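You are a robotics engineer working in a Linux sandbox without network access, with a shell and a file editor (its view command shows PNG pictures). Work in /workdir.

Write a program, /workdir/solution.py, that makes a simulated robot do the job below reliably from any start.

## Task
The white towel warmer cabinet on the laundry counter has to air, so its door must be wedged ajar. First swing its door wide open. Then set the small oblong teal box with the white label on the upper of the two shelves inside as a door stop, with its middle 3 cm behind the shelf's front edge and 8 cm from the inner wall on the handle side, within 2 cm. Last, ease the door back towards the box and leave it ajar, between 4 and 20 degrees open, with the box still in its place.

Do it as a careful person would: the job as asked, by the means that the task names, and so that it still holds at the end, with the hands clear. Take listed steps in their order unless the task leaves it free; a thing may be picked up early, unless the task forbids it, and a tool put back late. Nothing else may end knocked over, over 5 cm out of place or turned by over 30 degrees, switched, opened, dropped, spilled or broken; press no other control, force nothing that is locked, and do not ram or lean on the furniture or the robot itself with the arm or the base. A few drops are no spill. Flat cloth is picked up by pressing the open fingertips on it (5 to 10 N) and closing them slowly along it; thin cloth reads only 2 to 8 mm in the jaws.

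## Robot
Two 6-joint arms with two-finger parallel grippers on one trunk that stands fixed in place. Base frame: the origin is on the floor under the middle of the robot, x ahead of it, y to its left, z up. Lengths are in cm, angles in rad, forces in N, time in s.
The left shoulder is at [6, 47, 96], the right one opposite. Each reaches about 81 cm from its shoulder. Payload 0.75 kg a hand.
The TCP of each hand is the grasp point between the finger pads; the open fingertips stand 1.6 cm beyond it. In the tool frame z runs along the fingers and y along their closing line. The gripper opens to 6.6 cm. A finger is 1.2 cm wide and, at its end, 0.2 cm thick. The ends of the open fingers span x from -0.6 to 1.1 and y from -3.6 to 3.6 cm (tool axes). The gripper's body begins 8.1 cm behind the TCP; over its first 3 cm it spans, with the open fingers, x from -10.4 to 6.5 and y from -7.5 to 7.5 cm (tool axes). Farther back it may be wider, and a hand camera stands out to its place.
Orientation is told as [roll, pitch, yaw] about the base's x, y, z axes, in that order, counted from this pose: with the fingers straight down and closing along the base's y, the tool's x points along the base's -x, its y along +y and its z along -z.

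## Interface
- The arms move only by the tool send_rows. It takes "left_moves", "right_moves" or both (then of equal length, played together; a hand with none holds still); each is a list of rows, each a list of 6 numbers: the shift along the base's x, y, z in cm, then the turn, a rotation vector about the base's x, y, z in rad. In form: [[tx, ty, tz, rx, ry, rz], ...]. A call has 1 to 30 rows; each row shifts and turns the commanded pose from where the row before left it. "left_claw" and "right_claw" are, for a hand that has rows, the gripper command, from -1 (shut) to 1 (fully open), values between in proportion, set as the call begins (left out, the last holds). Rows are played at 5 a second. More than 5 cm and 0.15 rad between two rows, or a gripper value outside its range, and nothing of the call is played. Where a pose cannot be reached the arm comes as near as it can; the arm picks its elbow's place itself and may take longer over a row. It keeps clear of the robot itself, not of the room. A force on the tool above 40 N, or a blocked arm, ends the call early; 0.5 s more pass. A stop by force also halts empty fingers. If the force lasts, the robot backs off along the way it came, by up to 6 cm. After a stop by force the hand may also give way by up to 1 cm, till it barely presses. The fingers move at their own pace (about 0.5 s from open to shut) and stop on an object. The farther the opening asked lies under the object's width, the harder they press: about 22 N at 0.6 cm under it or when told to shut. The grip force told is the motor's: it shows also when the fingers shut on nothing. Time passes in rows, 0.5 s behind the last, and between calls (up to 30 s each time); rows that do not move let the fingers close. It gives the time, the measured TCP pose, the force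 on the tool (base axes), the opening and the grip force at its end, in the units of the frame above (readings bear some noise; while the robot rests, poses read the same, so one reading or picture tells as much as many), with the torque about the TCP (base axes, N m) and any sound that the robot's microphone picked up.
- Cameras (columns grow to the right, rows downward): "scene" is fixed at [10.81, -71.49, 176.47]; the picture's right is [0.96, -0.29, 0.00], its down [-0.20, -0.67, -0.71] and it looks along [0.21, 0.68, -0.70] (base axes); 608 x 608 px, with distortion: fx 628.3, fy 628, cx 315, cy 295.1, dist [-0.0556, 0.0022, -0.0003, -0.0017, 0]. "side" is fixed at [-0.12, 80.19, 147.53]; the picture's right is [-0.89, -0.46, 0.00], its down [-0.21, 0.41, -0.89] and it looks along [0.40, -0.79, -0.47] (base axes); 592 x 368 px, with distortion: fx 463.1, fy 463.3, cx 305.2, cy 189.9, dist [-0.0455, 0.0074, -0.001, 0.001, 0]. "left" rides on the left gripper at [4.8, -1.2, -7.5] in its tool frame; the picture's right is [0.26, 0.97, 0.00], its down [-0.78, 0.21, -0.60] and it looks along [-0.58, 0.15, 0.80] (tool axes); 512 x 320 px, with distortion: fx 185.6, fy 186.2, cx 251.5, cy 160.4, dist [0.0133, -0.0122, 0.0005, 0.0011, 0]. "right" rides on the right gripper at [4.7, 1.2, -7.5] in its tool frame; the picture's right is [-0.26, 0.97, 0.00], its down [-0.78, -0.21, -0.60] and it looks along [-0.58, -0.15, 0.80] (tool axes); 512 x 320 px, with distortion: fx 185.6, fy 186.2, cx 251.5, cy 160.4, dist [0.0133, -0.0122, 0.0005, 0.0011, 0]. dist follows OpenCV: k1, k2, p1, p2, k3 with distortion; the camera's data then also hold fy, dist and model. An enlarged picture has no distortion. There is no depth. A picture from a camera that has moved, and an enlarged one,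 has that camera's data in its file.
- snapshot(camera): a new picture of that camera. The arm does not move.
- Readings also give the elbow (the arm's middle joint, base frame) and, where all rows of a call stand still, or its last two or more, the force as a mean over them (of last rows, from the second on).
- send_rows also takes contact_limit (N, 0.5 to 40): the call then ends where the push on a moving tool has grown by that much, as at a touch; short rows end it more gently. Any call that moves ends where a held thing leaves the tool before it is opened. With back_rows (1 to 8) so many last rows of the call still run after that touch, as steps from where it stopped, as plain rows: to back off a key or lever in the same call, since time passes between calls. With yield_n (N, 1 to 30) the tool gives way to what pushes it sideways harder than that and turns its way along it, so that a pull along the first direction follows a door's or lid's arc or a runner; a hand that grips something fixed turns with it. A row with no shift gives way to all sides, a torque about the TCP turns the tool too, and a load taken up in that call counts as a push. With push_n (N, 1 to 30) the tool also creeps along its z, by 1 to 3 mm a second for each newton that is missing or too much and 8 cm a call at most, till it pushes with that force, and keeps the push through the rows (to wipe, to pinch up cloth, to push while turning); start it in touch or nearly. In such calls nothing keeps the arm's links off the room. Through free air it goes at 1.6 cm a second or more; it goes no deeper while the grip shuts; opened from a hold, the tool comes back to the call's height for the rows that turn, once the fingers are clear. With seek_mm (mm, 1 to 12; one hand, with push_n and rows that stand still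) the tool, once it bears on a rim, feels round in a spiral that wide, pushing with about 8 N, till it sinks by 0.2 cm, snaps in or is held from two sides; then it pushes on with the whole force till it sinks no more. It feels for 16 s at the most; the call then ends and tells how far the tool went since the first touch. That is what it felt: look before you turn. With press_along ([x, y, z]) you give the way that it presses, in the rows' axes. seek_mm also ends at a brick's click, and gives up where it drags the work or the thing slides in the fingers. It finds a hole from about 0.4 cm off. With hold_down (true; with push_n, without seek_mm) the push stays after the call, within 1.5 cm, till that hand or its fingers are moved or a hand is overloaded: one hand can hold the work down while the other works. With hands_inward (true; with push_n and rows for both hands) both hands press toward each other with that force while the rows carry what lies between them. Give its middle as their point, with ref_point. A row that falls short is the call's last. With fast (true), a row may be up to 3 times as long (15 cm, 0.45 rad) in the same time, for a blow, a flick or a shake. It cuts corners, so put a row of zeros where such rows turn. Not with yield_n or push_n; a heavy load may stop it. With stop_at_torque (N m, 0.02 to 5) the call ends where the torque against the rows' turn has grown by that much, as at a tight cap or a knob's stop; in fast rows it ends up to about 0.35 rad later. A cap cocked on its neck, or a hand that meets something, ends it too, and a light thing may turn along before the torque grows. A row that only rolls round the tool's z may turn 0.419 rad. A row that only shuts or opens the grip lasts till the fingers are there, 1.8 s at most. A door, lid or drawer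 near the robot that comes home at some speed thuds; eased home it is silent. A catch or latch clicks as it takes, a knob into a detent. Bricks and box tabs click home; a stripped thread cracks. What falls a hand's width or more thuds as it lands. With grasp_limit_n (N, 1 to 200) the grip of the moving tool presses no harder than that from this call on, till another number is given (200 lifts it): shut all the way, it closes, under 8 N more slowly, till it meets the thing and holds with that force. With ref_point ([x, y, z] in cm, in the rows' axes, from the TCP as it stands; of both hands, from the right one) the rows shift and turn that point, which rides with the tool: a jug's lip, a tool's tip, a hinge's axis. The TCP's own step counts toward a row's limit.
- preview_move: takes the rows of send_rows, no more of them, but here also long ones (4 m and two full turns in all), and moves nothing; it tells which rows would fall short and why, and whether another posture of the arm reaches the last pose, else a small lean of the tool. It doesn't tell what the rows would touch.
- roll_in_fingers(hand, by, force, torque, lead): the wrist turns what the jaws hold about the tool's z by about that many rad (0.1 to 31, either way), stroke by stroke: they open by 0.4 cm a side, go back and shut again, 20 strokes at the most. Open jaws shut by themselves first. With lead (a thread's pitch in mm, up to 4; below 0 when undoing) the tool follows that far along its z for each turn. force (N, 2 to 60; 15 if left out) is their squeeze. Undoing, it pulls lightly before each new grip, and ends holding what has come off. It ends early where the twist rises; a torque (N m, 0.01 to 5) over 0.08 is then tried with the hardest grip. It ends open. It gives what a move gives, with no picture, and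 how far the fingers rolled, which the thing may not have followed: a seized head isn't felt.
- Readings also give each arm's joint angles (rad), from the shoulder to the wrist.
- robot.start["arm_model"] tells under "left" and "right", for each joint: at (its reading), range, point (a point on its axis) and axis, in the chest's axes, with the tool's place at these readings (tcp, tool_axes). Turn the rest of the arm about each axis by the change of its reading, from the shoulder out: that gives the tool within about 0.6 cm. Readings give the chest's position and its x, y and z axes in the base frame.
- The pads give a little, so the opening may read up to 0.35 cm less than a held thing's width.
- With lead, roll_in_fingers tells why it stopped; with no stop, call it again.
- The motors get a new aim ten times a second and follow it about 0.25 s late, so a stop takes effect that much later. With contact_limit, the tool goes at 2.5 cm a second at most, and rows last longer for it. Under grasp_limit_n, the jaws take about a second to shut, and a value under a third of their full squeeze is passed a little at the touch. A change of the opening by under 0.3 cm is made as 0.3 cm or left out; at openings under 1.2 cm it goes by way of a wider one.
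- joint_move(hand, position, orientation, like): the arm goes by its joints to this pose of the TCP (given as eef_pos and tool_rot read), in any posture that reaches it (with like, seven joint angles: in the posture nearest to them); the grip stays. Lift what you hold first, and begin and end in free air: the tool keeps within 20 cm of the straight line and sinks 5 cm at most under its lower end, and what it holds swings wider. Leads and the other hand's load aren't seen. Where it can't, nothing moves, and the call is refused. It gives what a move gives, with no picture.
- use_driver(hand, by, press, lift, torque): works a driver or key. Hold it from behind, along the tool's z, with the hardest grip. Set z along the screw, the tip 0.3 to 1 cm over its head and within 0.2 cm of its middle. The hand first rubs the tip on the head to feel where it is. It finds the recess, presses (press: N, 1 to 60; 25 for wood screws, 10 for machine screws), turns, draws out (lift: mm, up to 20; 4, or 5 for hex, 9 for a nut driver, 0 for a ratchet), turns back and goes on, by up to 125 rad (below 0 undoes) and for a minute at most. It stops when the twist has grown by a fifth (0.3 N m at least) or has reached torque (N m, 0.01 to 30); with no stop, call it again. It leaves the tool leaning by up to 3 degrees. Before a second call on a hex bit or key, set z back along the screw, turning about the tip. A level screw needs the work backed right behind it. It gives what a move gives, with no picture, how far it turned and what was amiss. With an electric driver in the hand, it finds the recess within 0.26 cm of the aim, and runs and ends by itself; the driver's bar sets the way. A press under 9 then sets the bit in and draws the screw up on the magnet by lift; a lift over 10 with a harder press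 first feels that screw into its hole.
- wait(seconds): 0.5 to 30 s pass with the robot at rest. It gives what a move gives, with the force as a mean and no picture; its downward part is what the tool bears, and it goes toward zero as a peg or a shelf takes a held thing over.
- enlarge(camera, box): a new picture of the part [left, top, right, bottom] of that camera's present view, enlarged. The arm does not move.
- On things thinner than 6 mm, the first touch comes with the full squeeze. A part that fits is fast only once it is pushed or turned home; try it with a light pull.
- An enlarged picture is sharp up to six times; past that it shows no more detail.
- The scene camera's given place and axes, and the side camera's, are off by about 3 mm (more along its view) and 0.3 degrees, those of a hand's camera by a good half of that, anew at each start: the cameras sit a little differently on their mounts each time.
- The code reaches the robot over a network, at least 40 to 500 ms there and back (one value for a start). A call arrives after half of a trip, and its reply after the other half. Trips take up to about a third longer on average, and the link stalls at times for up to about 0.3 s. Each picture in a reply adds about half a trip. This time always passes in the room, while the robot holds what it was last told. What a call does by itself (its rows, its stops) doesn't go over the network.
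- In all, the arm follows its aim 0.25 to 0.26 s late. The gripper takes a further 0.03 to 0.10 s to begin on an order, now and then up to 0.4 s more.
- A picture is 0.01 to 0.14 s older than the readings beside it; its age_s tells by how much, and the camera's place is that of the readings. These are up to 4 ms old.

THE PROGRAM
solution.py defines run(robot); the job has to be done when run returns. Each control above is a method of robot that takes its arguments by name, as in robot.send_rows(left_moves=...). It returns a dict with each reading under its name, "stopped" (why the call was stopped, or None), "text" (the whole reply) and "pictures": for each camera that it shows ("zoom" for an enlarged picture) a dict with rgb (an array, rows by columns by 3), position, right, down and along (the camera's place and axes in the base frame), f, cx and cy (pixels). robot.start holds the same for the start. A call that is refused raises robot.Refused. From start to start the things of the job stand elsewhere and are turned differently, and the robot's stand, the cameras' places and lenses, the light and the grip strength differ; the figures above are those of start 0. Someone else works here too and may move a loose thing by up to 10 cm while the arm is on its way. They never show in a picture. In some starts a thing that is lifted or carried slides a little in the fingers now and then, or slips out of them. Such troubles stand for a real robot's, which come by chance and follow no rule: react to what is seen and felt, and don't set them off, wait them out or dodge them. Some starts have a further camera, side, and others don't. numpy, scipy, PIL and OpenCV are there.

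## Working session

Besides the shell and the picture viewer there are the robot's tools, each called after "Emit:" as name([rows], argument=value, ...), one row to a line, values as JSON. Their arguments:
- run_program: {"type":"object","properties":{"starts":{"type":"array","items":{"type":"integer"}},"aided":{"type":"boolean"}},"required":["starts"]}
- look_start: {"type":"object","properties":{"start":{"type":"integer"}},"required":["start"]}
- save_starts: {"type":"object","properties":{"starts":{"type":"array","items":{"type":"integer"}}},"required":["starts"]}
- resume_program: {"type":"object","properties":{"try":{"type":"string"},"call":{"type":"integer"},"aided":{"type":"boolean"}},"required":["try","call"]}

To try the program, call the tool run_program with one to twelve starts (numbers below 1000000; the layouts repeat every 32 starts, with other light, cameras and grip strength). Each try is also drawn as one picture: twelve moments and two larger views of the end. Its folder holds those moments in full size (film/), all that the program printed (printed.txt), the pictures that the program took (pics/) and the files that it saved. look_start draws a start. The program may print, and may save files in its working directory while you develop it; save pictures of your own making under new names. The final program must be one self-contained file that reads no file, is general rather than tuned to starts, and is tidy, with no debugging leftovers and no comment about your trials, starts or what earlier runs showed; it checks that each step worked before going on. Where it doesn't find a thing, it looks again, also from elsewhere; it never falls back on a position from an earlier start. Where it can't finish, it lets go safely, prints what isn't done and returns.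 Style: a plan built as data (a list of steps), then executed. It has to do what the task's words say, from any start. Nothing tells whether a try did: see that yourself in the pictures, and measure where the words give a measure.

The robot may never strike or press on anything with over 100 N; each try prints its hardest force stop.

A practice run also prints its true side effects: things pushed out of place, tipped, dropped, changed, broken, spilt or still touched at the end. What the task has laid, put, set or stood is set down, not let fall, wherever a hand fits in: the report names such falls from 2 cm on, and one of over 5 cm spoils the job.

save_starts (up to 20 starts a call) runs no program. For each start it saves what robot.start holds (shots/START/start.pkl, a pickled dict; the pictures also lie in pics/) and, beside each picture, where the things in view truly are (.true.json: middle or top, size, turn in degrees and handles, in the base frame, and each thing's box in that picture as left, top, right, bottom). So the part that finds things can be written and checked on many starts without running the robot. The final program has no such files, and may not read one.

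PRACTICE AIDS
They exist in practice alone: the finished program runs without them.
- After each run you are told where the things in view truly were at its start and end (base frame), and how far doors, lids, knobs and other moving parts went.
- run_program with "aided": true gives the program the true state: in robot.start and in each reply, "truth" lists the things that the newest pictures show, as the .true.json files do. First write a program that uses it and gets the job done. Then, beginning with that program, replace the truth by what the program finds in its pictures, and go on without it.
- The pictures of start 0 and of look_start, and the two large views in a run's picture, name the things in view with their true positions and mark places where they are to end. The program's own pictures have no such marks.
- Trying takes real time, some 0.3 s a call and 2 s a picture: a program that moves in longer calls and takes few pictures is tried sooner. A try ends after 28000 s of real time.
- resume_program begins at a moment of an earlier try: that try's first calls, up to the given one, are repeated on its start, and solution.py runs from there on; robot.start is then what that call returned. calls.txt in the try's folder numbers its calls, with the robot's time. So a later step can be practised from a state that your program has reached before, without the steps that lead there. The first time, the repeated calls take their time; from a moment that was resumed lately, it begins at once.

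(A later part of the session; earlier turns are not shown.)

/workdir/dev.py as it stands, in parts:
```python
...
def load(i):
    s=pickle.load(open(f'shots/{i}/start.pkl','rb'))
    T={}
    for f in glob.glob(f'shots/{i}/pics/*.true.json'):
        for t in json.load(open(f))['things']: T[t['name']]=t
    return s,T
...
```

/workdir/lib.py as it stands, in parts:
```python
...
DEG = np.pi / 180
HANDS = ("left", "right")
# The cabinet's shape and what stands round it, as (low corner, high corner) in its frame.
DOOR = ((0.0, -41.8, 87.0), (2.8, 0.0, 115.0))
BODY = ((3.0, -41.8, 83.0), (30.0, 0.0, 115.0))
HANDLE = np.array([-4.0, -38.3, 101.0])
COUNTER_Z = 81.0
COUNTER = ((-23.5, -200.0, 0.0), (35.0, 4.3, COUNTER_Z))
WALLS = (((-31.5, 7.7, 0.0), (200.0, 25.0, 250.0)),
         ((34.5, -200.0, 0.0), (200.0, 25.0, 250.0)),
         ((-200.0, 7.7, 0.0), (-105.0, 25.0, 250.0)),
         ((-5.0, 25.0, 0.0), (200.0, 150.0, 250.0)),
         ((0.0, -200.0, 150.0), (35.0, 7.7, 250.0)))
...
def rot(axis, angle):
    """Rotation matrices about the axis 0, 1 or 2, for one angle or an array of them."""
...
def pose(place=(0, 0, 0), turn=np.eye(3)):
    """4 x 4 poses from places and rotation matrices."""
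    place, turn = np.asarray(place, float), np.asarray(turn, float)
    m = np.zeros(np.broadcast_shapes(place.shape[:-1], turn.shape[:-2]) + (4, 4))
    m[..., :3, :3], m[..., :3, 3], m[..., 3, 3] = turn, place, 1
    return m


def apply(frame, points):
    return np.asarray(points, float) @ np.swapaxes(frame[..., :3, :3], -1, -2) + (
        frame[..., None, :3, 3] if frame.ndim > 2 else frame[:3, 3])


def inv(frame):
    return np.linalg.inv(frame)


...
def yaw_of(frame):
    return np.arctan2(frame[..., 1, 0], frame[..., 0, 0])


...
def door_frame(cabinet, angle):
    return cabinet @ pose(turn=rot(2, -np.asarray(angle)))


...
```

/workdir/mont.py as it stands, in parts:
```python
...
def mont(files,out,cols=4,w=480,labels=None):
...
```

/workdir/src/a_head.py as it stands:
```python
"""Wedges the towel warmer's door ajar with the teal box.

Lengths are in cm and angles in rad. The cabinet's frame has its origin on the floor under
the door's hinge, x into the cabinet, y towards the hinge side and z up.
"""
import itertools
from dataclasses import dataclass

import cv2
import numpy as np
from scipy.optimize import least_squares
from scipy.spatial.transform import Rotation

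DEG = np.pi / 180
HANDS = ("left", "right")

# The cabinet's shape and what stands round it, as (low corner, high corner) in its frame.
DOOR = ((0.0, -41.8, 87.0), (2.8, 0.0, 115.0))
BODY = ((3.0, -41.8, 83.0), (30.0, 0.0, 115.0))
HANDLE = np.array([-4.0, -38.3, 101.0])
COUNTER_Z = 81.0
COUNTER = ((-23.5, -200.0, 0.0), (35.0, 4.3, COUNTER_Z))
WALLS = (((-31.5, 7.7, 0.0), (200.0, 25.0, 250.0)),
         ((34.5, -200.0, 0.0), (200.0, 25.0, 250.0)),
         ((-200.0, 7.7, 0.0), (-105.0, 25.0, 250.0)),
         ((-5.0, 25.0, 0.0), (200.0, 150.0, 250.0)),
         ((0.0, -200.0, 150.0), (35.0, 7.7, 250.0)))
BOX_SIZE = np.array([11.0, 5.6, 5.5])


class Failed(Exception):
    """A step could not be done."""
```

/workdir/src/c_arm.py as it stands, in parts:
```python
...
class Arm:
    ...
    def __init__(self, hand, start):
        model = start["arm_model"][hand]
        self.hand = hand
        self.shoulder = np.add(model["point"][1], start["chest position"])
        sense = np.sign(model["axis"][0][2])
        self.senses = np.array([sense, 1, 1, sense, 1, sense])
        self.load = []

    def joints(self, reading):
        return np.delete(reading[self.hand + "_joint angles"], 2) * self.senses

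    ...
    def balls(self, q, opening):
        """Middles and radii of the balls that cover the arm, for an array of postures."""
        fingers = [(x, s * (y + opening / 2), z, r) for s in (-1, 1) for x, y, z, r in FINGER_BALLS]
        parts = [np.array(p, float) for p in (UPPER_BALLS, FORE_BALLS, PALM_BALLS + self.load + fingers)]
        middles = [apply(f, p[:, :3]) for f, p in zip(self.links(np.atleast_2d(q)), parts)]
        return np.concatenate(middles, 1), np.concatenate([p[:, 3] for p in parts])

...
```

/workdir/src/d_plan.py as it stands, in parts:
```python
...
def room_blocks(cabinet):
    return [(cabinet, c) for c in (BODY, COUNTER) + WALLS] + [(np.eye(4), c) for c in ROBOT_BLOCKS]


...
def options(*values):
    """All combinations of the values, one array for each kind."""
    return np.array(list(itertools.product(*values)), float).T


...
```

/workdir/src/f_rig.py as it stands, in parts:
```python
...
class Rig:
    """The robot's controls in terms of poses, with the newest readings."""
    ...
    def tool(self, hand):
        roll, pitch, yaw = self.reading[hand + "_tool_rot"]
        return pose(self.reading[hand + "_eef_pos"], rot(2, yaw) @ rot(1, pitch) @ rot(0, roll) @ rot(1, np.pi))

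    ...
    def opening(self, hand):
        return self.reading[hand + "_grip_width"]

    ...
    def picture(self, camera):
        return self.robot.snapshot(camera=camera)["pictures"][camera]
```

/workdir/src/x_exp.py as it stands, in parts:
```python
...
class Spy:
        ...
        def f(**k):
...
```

View /workdir/v/a.png

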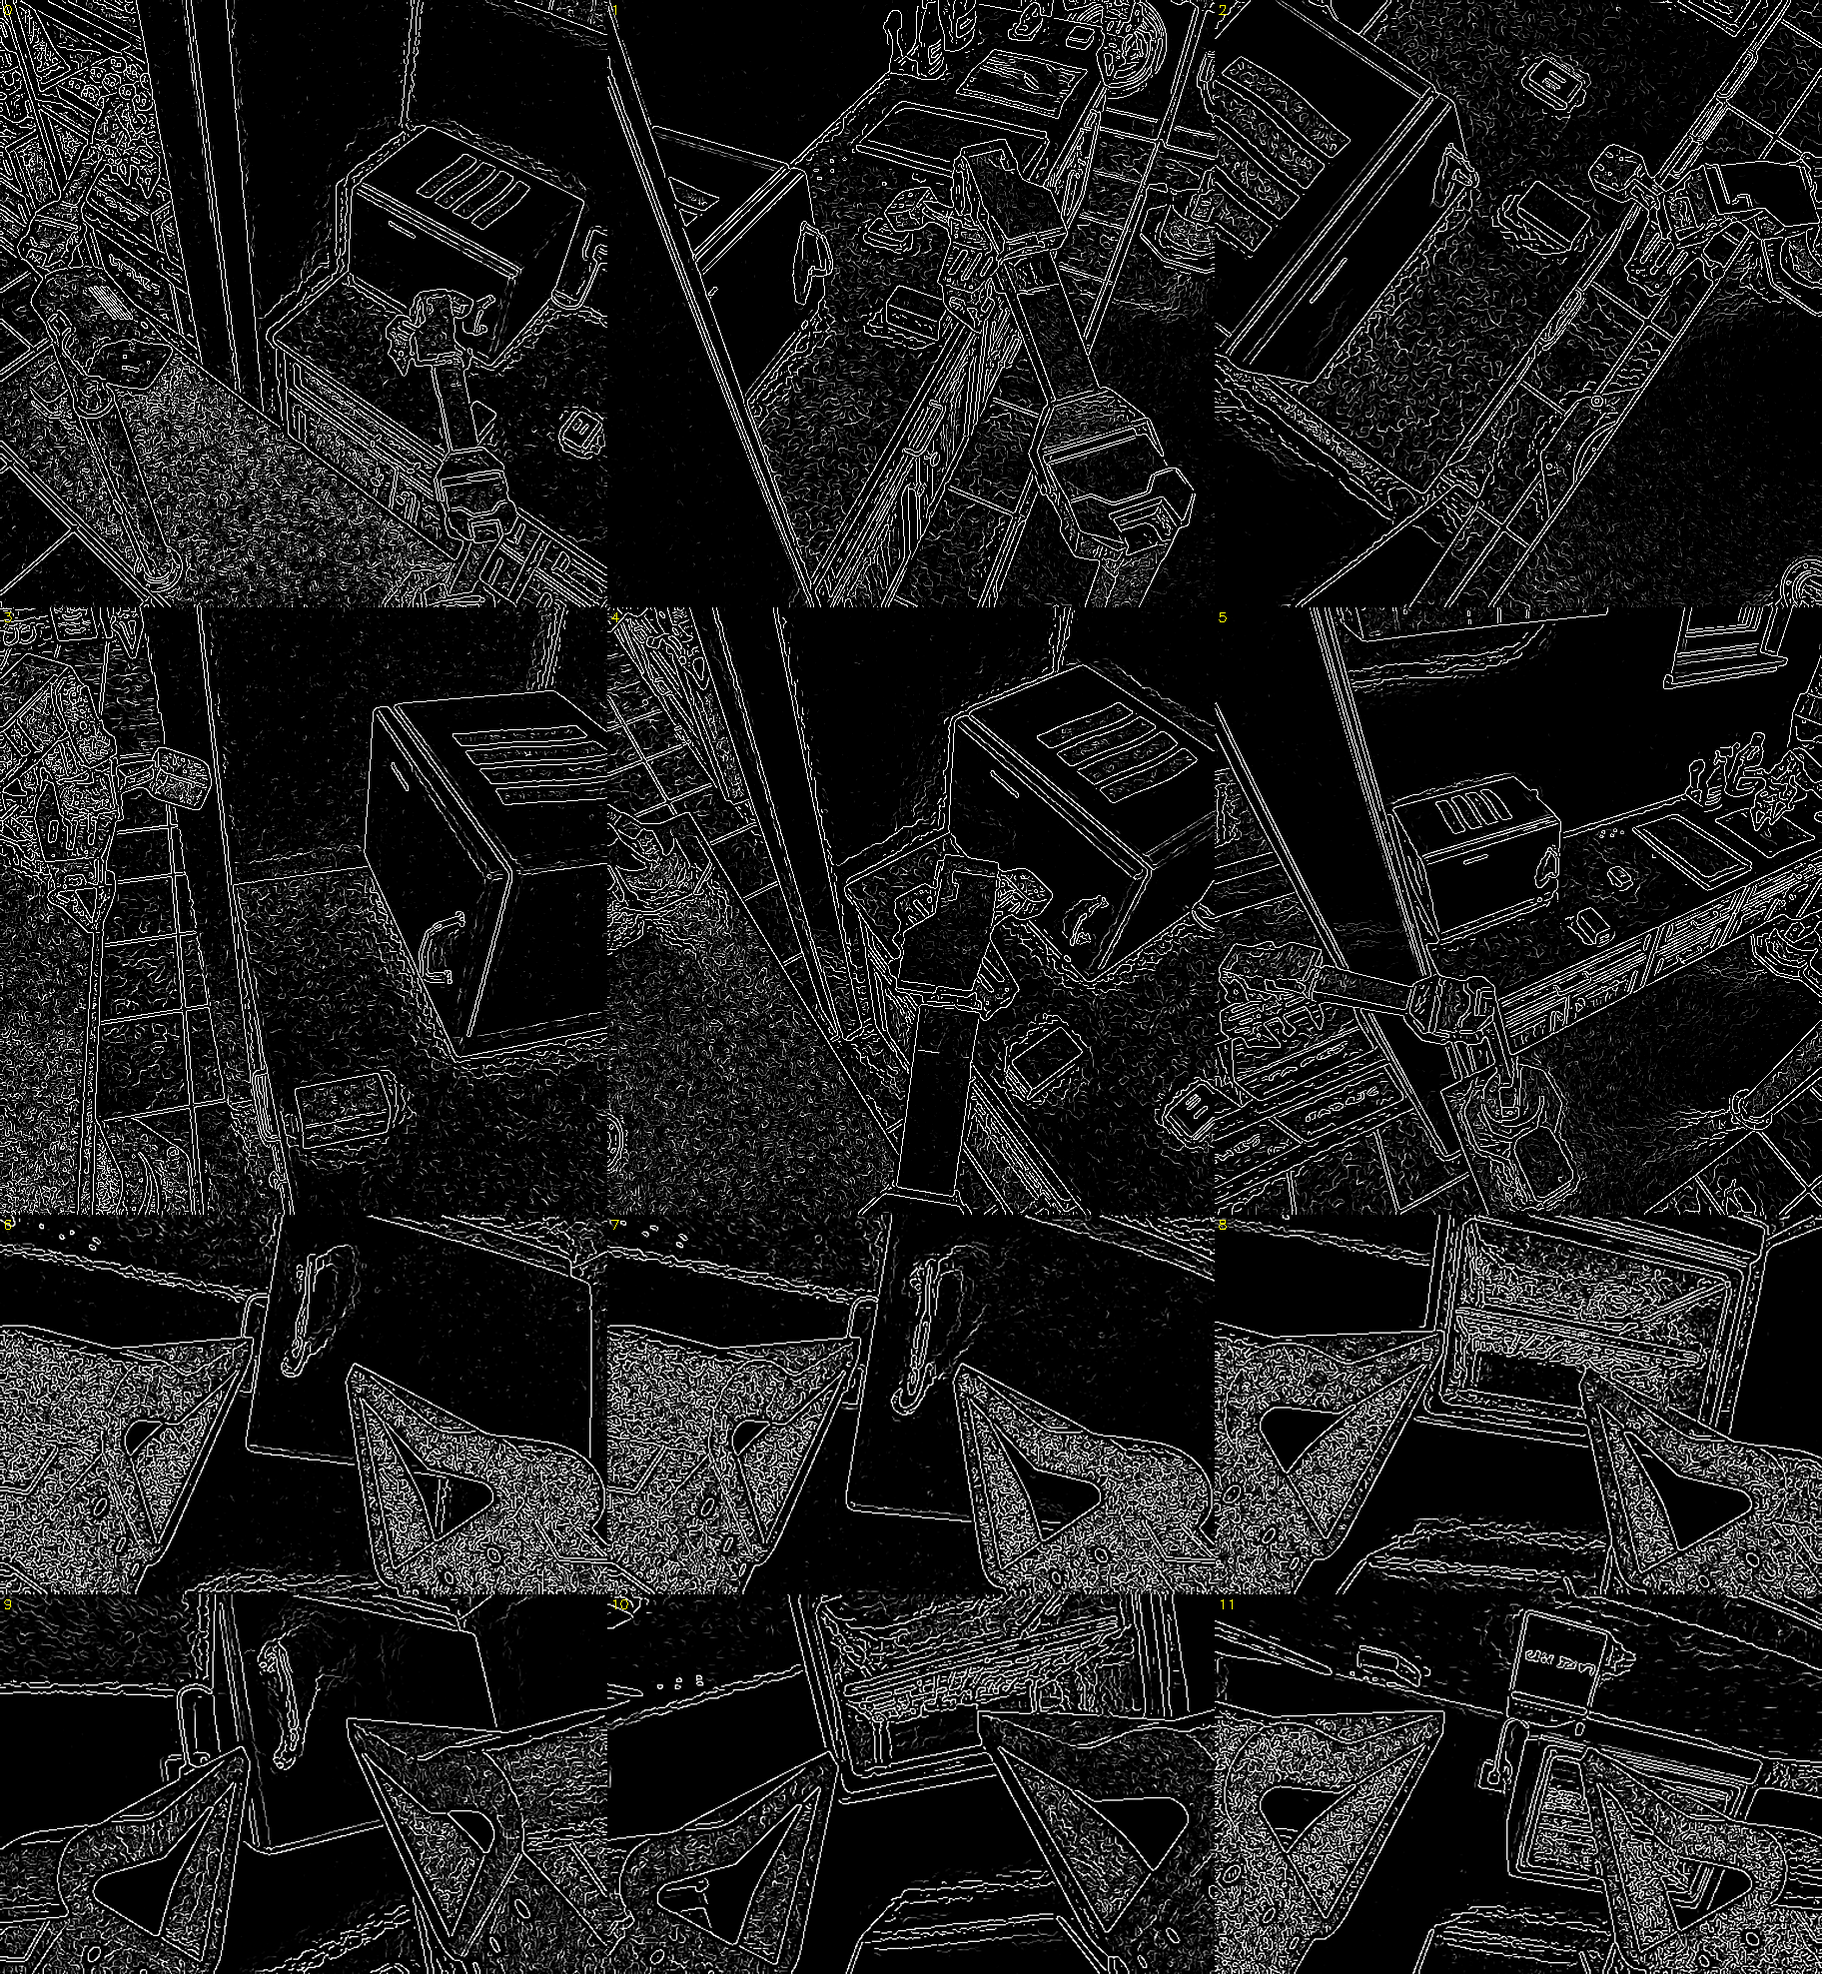

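```bash
cd /workdir && cat > src/e_see.py <<'E'
# ---------------------------------------------------------------- seeing

EDGE_BINS = 8
EDGE, PLAIN, BUSY, RED, DARK, TEAL, NOT_TEAL = 0, 8, 9, 10, 11, 12, 13

# Corners (x, y from the pad, z) of two convex pieces that cover a finger in its own camera.
FINGER_HULLS = ([(x, y, 1.7) for x in (-0.6, 1.1) for y in (-0.05, 0.3)] + [
    (x, y, -4.3) for x, y in ((-2.6, -0.05), (2.2, -0.05), (2.2, 2.6), (-2.6, 2.6))],
    [(x, y, z) for x in (-2.6, 2.6) for y in (-0.05, 4.2) for z in (-3.4, -6.0)])


def blur(image, sigma):
    return cv2.GaussianBlur(image, (0, 0), sigma)


def ramp(values, low, high):
    return np.clip((values - low) / (high - low), 0, 1)


class View:
    """A picture with maps of its cues; what the robot hides in it counts for nothing."""

    def __init__(self, picture):
        self.picture = picture
        self.frame = pose(picture["position"], np.transpose([picture[k] for k in ("right", "down", "along")]))
        self.size = np.array(picture["rgb"].shape[1::-1])
        self.hidden = np.zeros(picture["rgb"].shape[:2], np.uint8)
        self.rgb = blur(picture["rgb"].astype(np.float32), 0.9)
        self.cues, self.blurred = None, {}

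    def pixels(self, points):
        """Pixels of points in the camera's axes, and which of them lie in the picture."""
        p = self.picture
        depth = np.maximum(points[..., 2], 0.1)
        x, y = points[..., 0] / depth, points[..., 1] / depth
        k1, k2, p1, p2, k3 = p.get("dist", np.zeros(5))
        r2 = np.minimum(x * x + y * y, 3.0)
        gain = 1 + r2 * (k1 + r2 * (k2 + r2 * k3))
        u = (x * gain + 2 * p1 * x * y + p2 * (r2 + 2 * x * x)) * p["f"] + p["cx"]
        v = (y * gain + 2 * p2 * x * y + p1 * (r2 + 2 * y * y)) * p.get("fy", p["f"]) + p["cy"]
        inside = (points[..., 2] > 0.5) & (u > 1) & (v > 1) & (u < self.size[0] - 2) & (v < self.size[1] - 2)
        return np.stack([u, v], -1), inside

    def project(self, points):
        return self.pixels(apply(inv(self.frame), points))

    def in_sight(self, points):
        """Which points lie in the picture and not behind the robot."""
        uv, inside = self.project(points)
        u, v = np.where(inside[:, None], uv, 0).astype(int).T
        return inside & (self.hidden[v, u] == 0)

    def hide_balls(self, middles, radii):
        seen = apply(inv(self.frame), middles)
        for (u, v), depth, radius in zip(self.pixels(seen)[0], seen[:, 2], radii):
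            if depth > radius + 2 and max(abs(u), abs(v)) < 3000:
                cv2.circle(self.hidden, (int(u), int(v)), int((radius + 0.7) * self.picture["f"] / depth), 1, -1)

    def hide_fingers(self, tool, opening):
        for side, corners in itertools.product((-1, 1), FINGER_HULLS):
            points = (np.array(corners) + (0, opening / 2, 0)) * (1, side, 1)
            outline = self.project(apply(tool, points))[0].clip(-5000, 5000).astype(np.int32)
            cv2.fillConvexPoly(self.hidden, cv2.convexHull(outline), 1)
        near = cv2.dilate(self.hidden, np.ones((25, 25), np.uint8))
        black = (self.rgb.max(2) < 0.4 * np.percentile(self.rgb.max(2), 90)) & (self.teal() < 0.3)
        self.hidden = cv2.dilate(near & black.astype(np.uint8), np.ones((7, 7), np.uint8))

    def teal(self):
        red, green, blue = np.moveaxis(self.rgb, 2, 0)
        return ramp((np.minimum(green, 1.15 * blue) - red) / (green + 25), -0.02, 0.14)

    def find_cues(self):
        logs = np.log(self.rgb + 70)
        colour = np.dstack([logs.mean(2), 2 * (logs[..., 0] - logs[..., 1]), 1.7 * (logs[..., 1] - logs[..., 2])])
        gx, gy = (cv2.Sobel(blur(colour, 0.6), cv2.CV_32F, *d) / 8 for d in ((1, 0), (0, 1)))
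        along, across = (gx * gx - gy * gy).sum(2), 2 * (gx * gy).sum(2)
        strength, normal = np.sqrt(np.hypot(along, across)), np.arctan2(across, along) / 2
        rows, columns = np.indices(strength.shape, np.float32)
        crest = np.all([strength >= cv2.remap(strength, columns + s * np.cos(normal), rows + s * np.sin(normal),
                                              cv2.INTER_LINEAR) for s in (-1, 1)], 0)
        grain = 1.6 * np.percentile(strength, 30)
        edge = crest * (0.7 * ramp(strength, grain, grain + 0.009) + 0.3 * ramp(strength, grain, 0.05))
        cues = [edge * ramp(np.cos(2 * normal - 2 * np.pi * b / EDGE_BINS), 0.4, 0.92) for b in range(EDGE_BINS)]
        red, green, blue = np.moveaxis(self.rgb, 2, 0)
        bright = self.rgb.mean(2) / np.percentile(self.rgb.mean(2), 90)
        detail = np.abs(logs.mean(2) - cv2.medianBlur(logs.mean(2), 5)) + 1.5 * strength
        cues += [ramp(bright, 0.35, 0.6) - 1 - ramp(blur(edge, 1.5), 0, 0.2), ramp(blur(detail, 1.0), 0.015, 0.07),
                 ramp(red / (np.maximum(green, blue) + 10), 1.5, 2.0) * ramp(blue / (green + 5), 0.55, 0.75),
                 1 - ramp(bright, 0.4, 0.75), self.teal(), -self.teal()]
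        usual = [0] * EDGE_BINS + [-0.4, 0.2, 0.1, 0.5, 0.4, -0.15]
        return [((cue - u) * (self.hidden == 0)).astype(np.float32) for cue, u in zip(cues, usual)]

    def maps(self, scale):
        """All cues blurred to a scale in pixels, one under the other."""
        if self.cues is None:
            self.cues = self.find_cues()
        if scale not in self.blurred:
            lines = [np.minimum(blur(c, scale) * scale * 2.5, 1) for c in self.cues[:EDGE_BINS]]
            lines = [m - 0.8 * cv2.blur(m, (int(6 * scale) + 15,) * 2) for m in lines]
            self.blurred[scale] = np.vstack(lines + [blur(c, 0.8 * scale) for c in self.cues[EDGE_BINS:]])
        return self.blurred[scale]

    def evidence(self, frames, marks, middle, scale):
        """How well the marks fit at each of the frames, which all lie near the frame middle."""
        points, ways, cues, weights = marks[:, :3], marks[:, 3:6], marks[:, 6], marks[:, 7]
        way = self.project(apply(middle, points + 0.1 * ways))[0] - self.project(apply(middle, points))[0]
        bins = np.round(np.arctan2(way[:, 0], -way[:, 1]) / np.pi * EDGE_BINS) % EDGE_BINS
        uv, inside = self.pixels(apply((inv(self.frame) @ frames).astype(np.float32), points).astype(np.float32))
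        uv[..., 1] += np.where(cues == EDGE, bins, cues) * self.size[1]
        uv[~inside] = -10
        return cv2.remap(self.maps(scale), uv.astype(np.float32), None, cv2.INTER_LINEAR) @ weights


def dots(points, cue, weight, way=(0, 0, 0)):
    """Marks: rows of a point, an edge's direction, the cue expected there and a weight."""
    points = np.reshape(points, (-1, 3))
    return np.column_stack([points, np.broadcast_to(way, points.shape), np.tile([cue, weight], (len(points), 1))])


def stroke(a, b, cue=EDGE, weight=1.0, pitch=1.5):
    a, b = np.array(a, float), np.array(b, float)
    length = np.linalg.norm(b - a)
    count = max(int(length / pitch), 1)
    return dots(a + np.outer((np.arange(count) + 0.5) / count, b - a), cue, weight, (b - a) / length)


def patch(low, high, cue, weight, pitch=4.0):
    ticks = [np.linspace(a, b, int((b - a) / pitch) + 1 + (b > a)) for a, b in zip(low, high)]
    return dots(list(itertools.product(*ticks)), cue, weight)


def outline(corners, rounding, eye, crease=0.3, pitch=1.5):
    """Edge marks of a block with rounded edges as it is seen from the eye."""
    inner = np.array(corners, float) + [[rounding], [-rounding]]
    marks = [np.zeros((0, 8))]
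    for axis, sides in itertools.product(range(3), itertools.product((0, 1), repeat=2)):
        others = [a for a in range(3) if a != axis]
        ends, outward = inner.copy(), np.zeros((2, 3))
        ends[:, others] = inner[sides, others]
        outward[(0, 1), others] = 2 * np.array(sides) - 1
        facing = outward @ (eye - ends[0]) > rounding
        if facing.all() and crease:
            marks.append(stroke(*(ends + 0.7 * rounding * outward.sum(0)), weight=crease, pitch=pitch))
        elif facing.any() and not facing.all():
            rim = np.cross(eye - ends[0], np.eye(3)[axis])
            rim *= np.sign(rim @ outward[~facing][0]) / np.linalg.norm(rim)
            marks.append(stroke(*(ends + rounding * rim), pitch=pitch))
    return np.vstack(marks)


def unshaded(marks, eye, blocks, shrink=0.35):
    """The marks that none of the blocks hides from the eye; all in the marks' frame."""
    keep = np.ones(len(marks), bool)
    for frame, corners in blocks:
        start, end = apply(inv(frame), eye), apply(inv(frame), marks[:, :3])
        limits = np.array(corners, float) + [[shrink], [-shrink]]
        shares = (limits[:, None] - start) / (end - start + 1e-9)
        keep &= np.maximum(shares.min(0).max(1), 0) >= np.minimum(shares.max(0).min(1), 1)
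    return marks[keep]


def cabinet_blocks(angle):
    return [(np.eye(4), c) for c in (BODY, PLINTH, WALLS[0])] + [(door_frame(np.eye(4), angle), DOOR)]


def body_marks(eye, angle):
    """What the cabinet's body shows to an eye in its frame."""
    front = BODY[0][0]
    marks = [outline(BODY, 0.8, eye), outline(PLINTH, 0.4, eye) * ([1] * 7 + [0.7]),
             patch((1.2, -36.2, 83.7), (1.2, -35.4, 85.1), RED, 2.0, 0.7),
             patch((6, BODY[0][1], 90), (27, BODY[0][1], 112), PLAIN, 0.5, 5),
             patch((front, -35, 92), (front, -7, 109), DARK, 0.8)]
    for (y0, z0), (y1, z1) in (MOUTH, RIM):
        marks += [stroke((front, y0 + 1, z), (front, y1 - 1, z)) for z in (z0, z1)]
        marks += [stroke((front, y, z0 + 1), (front, y, z1 - 1)) for y in (y0, y1)]
    marks += [stroke((SHELF_FRONT, -38, z), (SHELF_FRONT, -3.6, z), weight=0.7) for z in (SHELF_Z, SHELF_Z - 1.2)]
    marks = np.vstack(marks)
    blocks = cabinet_blocks(angle)
    inner = (marks[:, 0] == SHELF_FRONT) & (eye[0] < 0)
    return np.vstack([unshaded(marks[~inner], eye, blocks), unshaded(marks[inner], eye, blocks[1:])])


def door_marks(eye, angle):
    """What the door shows, in the door's frame, to an eye in the cabinet's frame."""
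    back = inv(door_frame(np.eye(4), angle))
    eye = apply(back, eye)
    sweep = np.linspace(0, np.pi, 21)
    bow = np.stack([HANDLE[0] * np.sin(sweep) ** 0.55, 0 * sweep + HANDLE[1], HANDLE[2] + 5 * np.cos(sweep)], 1)
    rosettes = [(-0.2, HANDLE[1] + 0.7 * np.cos(a), HANDLE[2] + z + 0.7 * np.sin(a))
                for z in (-5, 5) for a in np.arange(6) * np.pi / 3]
    marks = [outline(DOOR, 0.8, eye), dots(np.nan_to_num(bow), BUSY, 1.3), dots(rosettes, BUSY, 1.0),
             stroke((0, -17.5, 111.1), (0, -11, 111.1), BUSY, 1.0, 1.0),
             patch((0, -30, 90), (0, -3, 107), PLAIN, 0.7), patch((DOOR[1][0], -38, 90), (DOOR[1][0], -4, 112), PLAIN, 0.6)]
    marks += [stroke((0, HANDLE[1] + y, 92), (0, HANDLE[1] + y, 110), PLAIN, 0.4) for y in (-2.2, 2.6)]
    return unshaded(np.vstack(marks), eye, [(back @ frame, corners) for frame, corners in cabinet_blocks(angle)])


def climb(judge, start, spread, scales, rng, count=300):
    """The parameters near start with the most evidence, sought from coarse scales to fine ones.

    judge(parameters, middle, scale) gives the evidence; spread is how far each may be off.
    """
    start, spread = np.array(start, float), np.array(spread, float)
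    middle, cloud = start, np.diag(spread ** 2) * 1.5
    for scale in scales:
        for _ in range(4):
            tries = np.vstack([middle, rng.multivariate_normal(middle, cloud, count)])
            cost = (((tries - start) / np.maximum(spread, 1e-9)) ** 2).sum(1)
            merit = judge(tries, middle, scale) - 0.7 * cost
            best = tries[np.argsort(-merit)[:count // 10]]
            cloud = 0.25 * cloud + 0.9 * (best - middle).T @ (best - middle) / len(best)
            middle = best.mean(0)
    return middle, float(judge(middle[None], middle, scales[-1])[0])


def cabinet_evidence(view, frames, angles, middle, angle, scale):
    eye = apply(inv(middle), view.frame[:3, 3])
    return (view.evidence(frames, body_marks(eye, angle), middle, scale)
            + view.evidence(door_frame(frames, angles), door_marks(eye, angle), door_frame(middle, angle), scale))


def on_floor(parameters):
    """Frames from rows of x, y, z and yaw."""
    return pose(parameters[..., :3], rot(2, parameters[..., 3]))


def search_cabinet(view, rng):
    """The shut cabinet's frame as a fixed camera sees it, and its lead over any other place."""
    def judge(tries, middle, scale):
        return cabinet_evidence(view, on_floor(tries), 0.0, on_floor(middle), 0.0, scale)

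    found = []
    cell = options(np.arange(-9, 10, 1.5), np.arange(-9, 10, 1.5), [0], np.array([-4, 0, 4]) * DEG).T
    for middle in options((52, 71), np.arange(-30, 70, 19), [0], np.arange(-24, 25, 12) * DEG).T:
        merit = judge(middle + cell, middle, 4)
        found.append((merit.max(), middle + cell[merit.argmax()]))
    seeds = sorted(found, key=lambda f: -f[0])[:5]
    fits = sorted((climb(judge, seed, (2, 2, 0, 3 * DEG), (2.5, 1.2), rng, 120) for _, seed in seeds),
                  key=lambda f: -f[1])
    best, merit = climb(judge, fits[0][0], (0.7, 0.7, 0.5, DEG), (1.2, 1.2), rng)
    rival = max([m for p, m in fits if np.linalg.norm(p[:2] - best[:2]) > 5], default=0.0)
    return on_floor(best), merit, merit - rival


E
python3 - <<'E'
s=open('/workdir/src/a_head.py').read()
s=s.replace('''BODY = ((3.0, -41.8, 83.0), (30.0, 0.0, 115.0))
''','''BODY = ((3.0, -41.8, 86.9), (30.0, 0.2, 114.9))
PLINTH = ((1.5, -41.3, 82.2), (29.5, -0.3, 86.9))
MOUTH = ((-38.8, 89.7), (-2.8, 112.1))
RIM = ((-40.4, 87.9), (-1.2, 113.9))
SHELF_FRONT, SHELF_Z = 3.9, 100.8
''').replace("DOOR = ((0.0, -41.8, 87.0), (2.8, 0.0, 115.0))","DOOR = ((0.0, -41.8, 86.9), (2.8, 0.0, 114.9))")
open('/workdir/src/a_head.py','w').write(s)
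s=open('/workdir/src/d_plan.py').read()
s=s.replace("(BODY, COUNTER) + WALLS","(BODY, PLINTH, COUNTER) + WALLS")
open('/workdir/src/d_plan.py','w').write(s)
E
cat > mklib.sh <<'E'
cd /workdir; cat src/a_head.py src/b_geom.py src/c_arm.py src/d_plan.py src/e_see.py src/f_rig.py > lib.py
E
sh mklib.sh; cat > vis.py <<'E'
from lib import *
import dev,pickle
from mont import mont
COL={0:(0,255,0),8:(255,128,0),9:(0,255,255),10:(255,0,255),11:(255,255,255),12:(255,0,0),13:(0,0,255)}
class FakeRobot:
    def __init__(s,start): s.start=start
def mkview(pic,reading,cam,arm_model=None):
    st=dict(reading);st['pictures']={}
    if 'arm_model' not in st: st['arm_model']=S0['arm_model']
    g=Rig(FakeRobot(st));v=View(pic)
    if cam in HANDS: v.hide_fingers(g.tool(cam),g.opening(cam))
    for h in HANDS:
        if h!=cam:
            m,r=g.arms[h].balls(g.joints(h),g.opening(h));v.hide_balls(m[0],r)
    return v,g
S0=dev.load(0)[0]
def draw(v,items,sc=1,hid=True):
    im=v.picture['rgb'][:,:,::-1].copy()
    if hid: im[v.hidden>0,2]+=((255-im[v.hidden>0,2])*.3).astype(np.uint8)
    im=cv2.resize(im,None,fx=sc,fy=sc,interpolation=cv2.INTER_CUBIC)
    for fr,mk in items:
        uv,ok=v.project(apply(fr,mk[:,:3]))
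        for p,c in zip(uv[ok],mk[ok,6]): cv2.circle(im,tuple((((p+.5)*sc-.5)*16).astype(int)),16,COL[int(c)],-1,cv2.LINE_AA,4)
    return im
def cabitems(v,cab,a):
    eye=apply(inv(cab),v.frame[:3,3]);return [(cab,body_marks(eye,a)),(door_frame(cab,a),door_marks(eye,a))]
E
cat > t2.py <<'E'
from vis import *
import sys,time,os
cam=sys.argv[1];ids=[int(x) for x in sys.argv[2:]] or sorted(int(x) for x in os.listdir('shots'))
rng=np.random.default_rng(0);ims=[];E=[]
for i in ids:
    s,T=dev.load(i);piv=np.array(T['towel warmer door']['pivot']);piv[2]=0
    if cam not in s['pictures']: continue
    t=time.time();v,g=mkview(s['pictures'][cam],s,cam);cab,m,lead=search_cabinet(v,rng)
    e=np.r_[apply(cab,[0,-21,0])-piv-[0,-21,0],yaw_of(cab)/DEG];E.append(e)
    print(i,e.round(2),'merit %.0f lead %.0f t %.1f'%(m,lead,time.time()-t))
    if len(ims)<6: ims.append(draw(v,cabitems(v,cab,0),1.5))
print(np.median(E,0),np.std(E,0));mont(ims,'v/a.png',3,640)
E
python3 t2.py scene
```

```text
0 [-0.09 -0.62  0.72  0.14] merit 162 lead 162 t 1.2
1 [-0.09  0.21  0.9  -0.31] merit 143 lead 143 t 1.1
2 [ 0.02 -0.77  0.17 -0.47] merit 136 lead 136 t 1.0
3 [-0.87 -0.3   0.26  0.78] merit 126 lead 25 t 1.0
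4 [-15.28  55.22  -0.39 -25.25] merit 139 lead 11 t 1.1
5 [-0.2  -0.41  0.78  0.13] merit 136 lead 136 t 1.1
6 [ 0.46 -0.04  0.51 -0.54] merit 128 lead 31 t 1.1Traceback (most recent call last):
  File "/workdir/t2.py", line 8, in <module>
    t=time.time();v,g=mkview(s['pictures'][cam],s,cam);cab,m,lead=search_cabinet(v,rng)
                                                                  ~~~~~~~~~~~~~~^^^^^^^
  File "/workdir/lib.py", line 621, in search_cabinet
    merit = judge(middle + cell, middle, 4)
  File "/workdir/lib.py", line 616, in judge
    return cabinet_evidence(view, on_floor(tries), 0.0, on_floor(middle), 0.0, scale)
  File "/workdir/lib.py", line 604, in cabinet_evidence
    return (view.evidence(frames, body_marks(eye, angle), middle, scale)
            ~~~~~~~~~~~~~^^^^^^^^^^^^^^^^^^^^^^^^^^^^^^^^^^^^^^^^^^^^^^^
  File "/workdir/lib.py", line 497, in evidence
    return cv2.remap(self.maps(scale), uv.astype(np.float32), None, cv2.INTER_LINEAR) @ weights
           ~~~~~~~~~^^^^^^^^^^^^^^^^^^^^^^^^^^^^^^^^^^^^^^^^^^^^^^^^^^^^^^^^^^^^^^^^^
cv2.error: OpenCV(4.12.0) /io/opencv/modules/imgproc/src/imgwarp.cpp:1703: error: (-215:Assertion failed) !_map1.empty() in function 'remap'
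```

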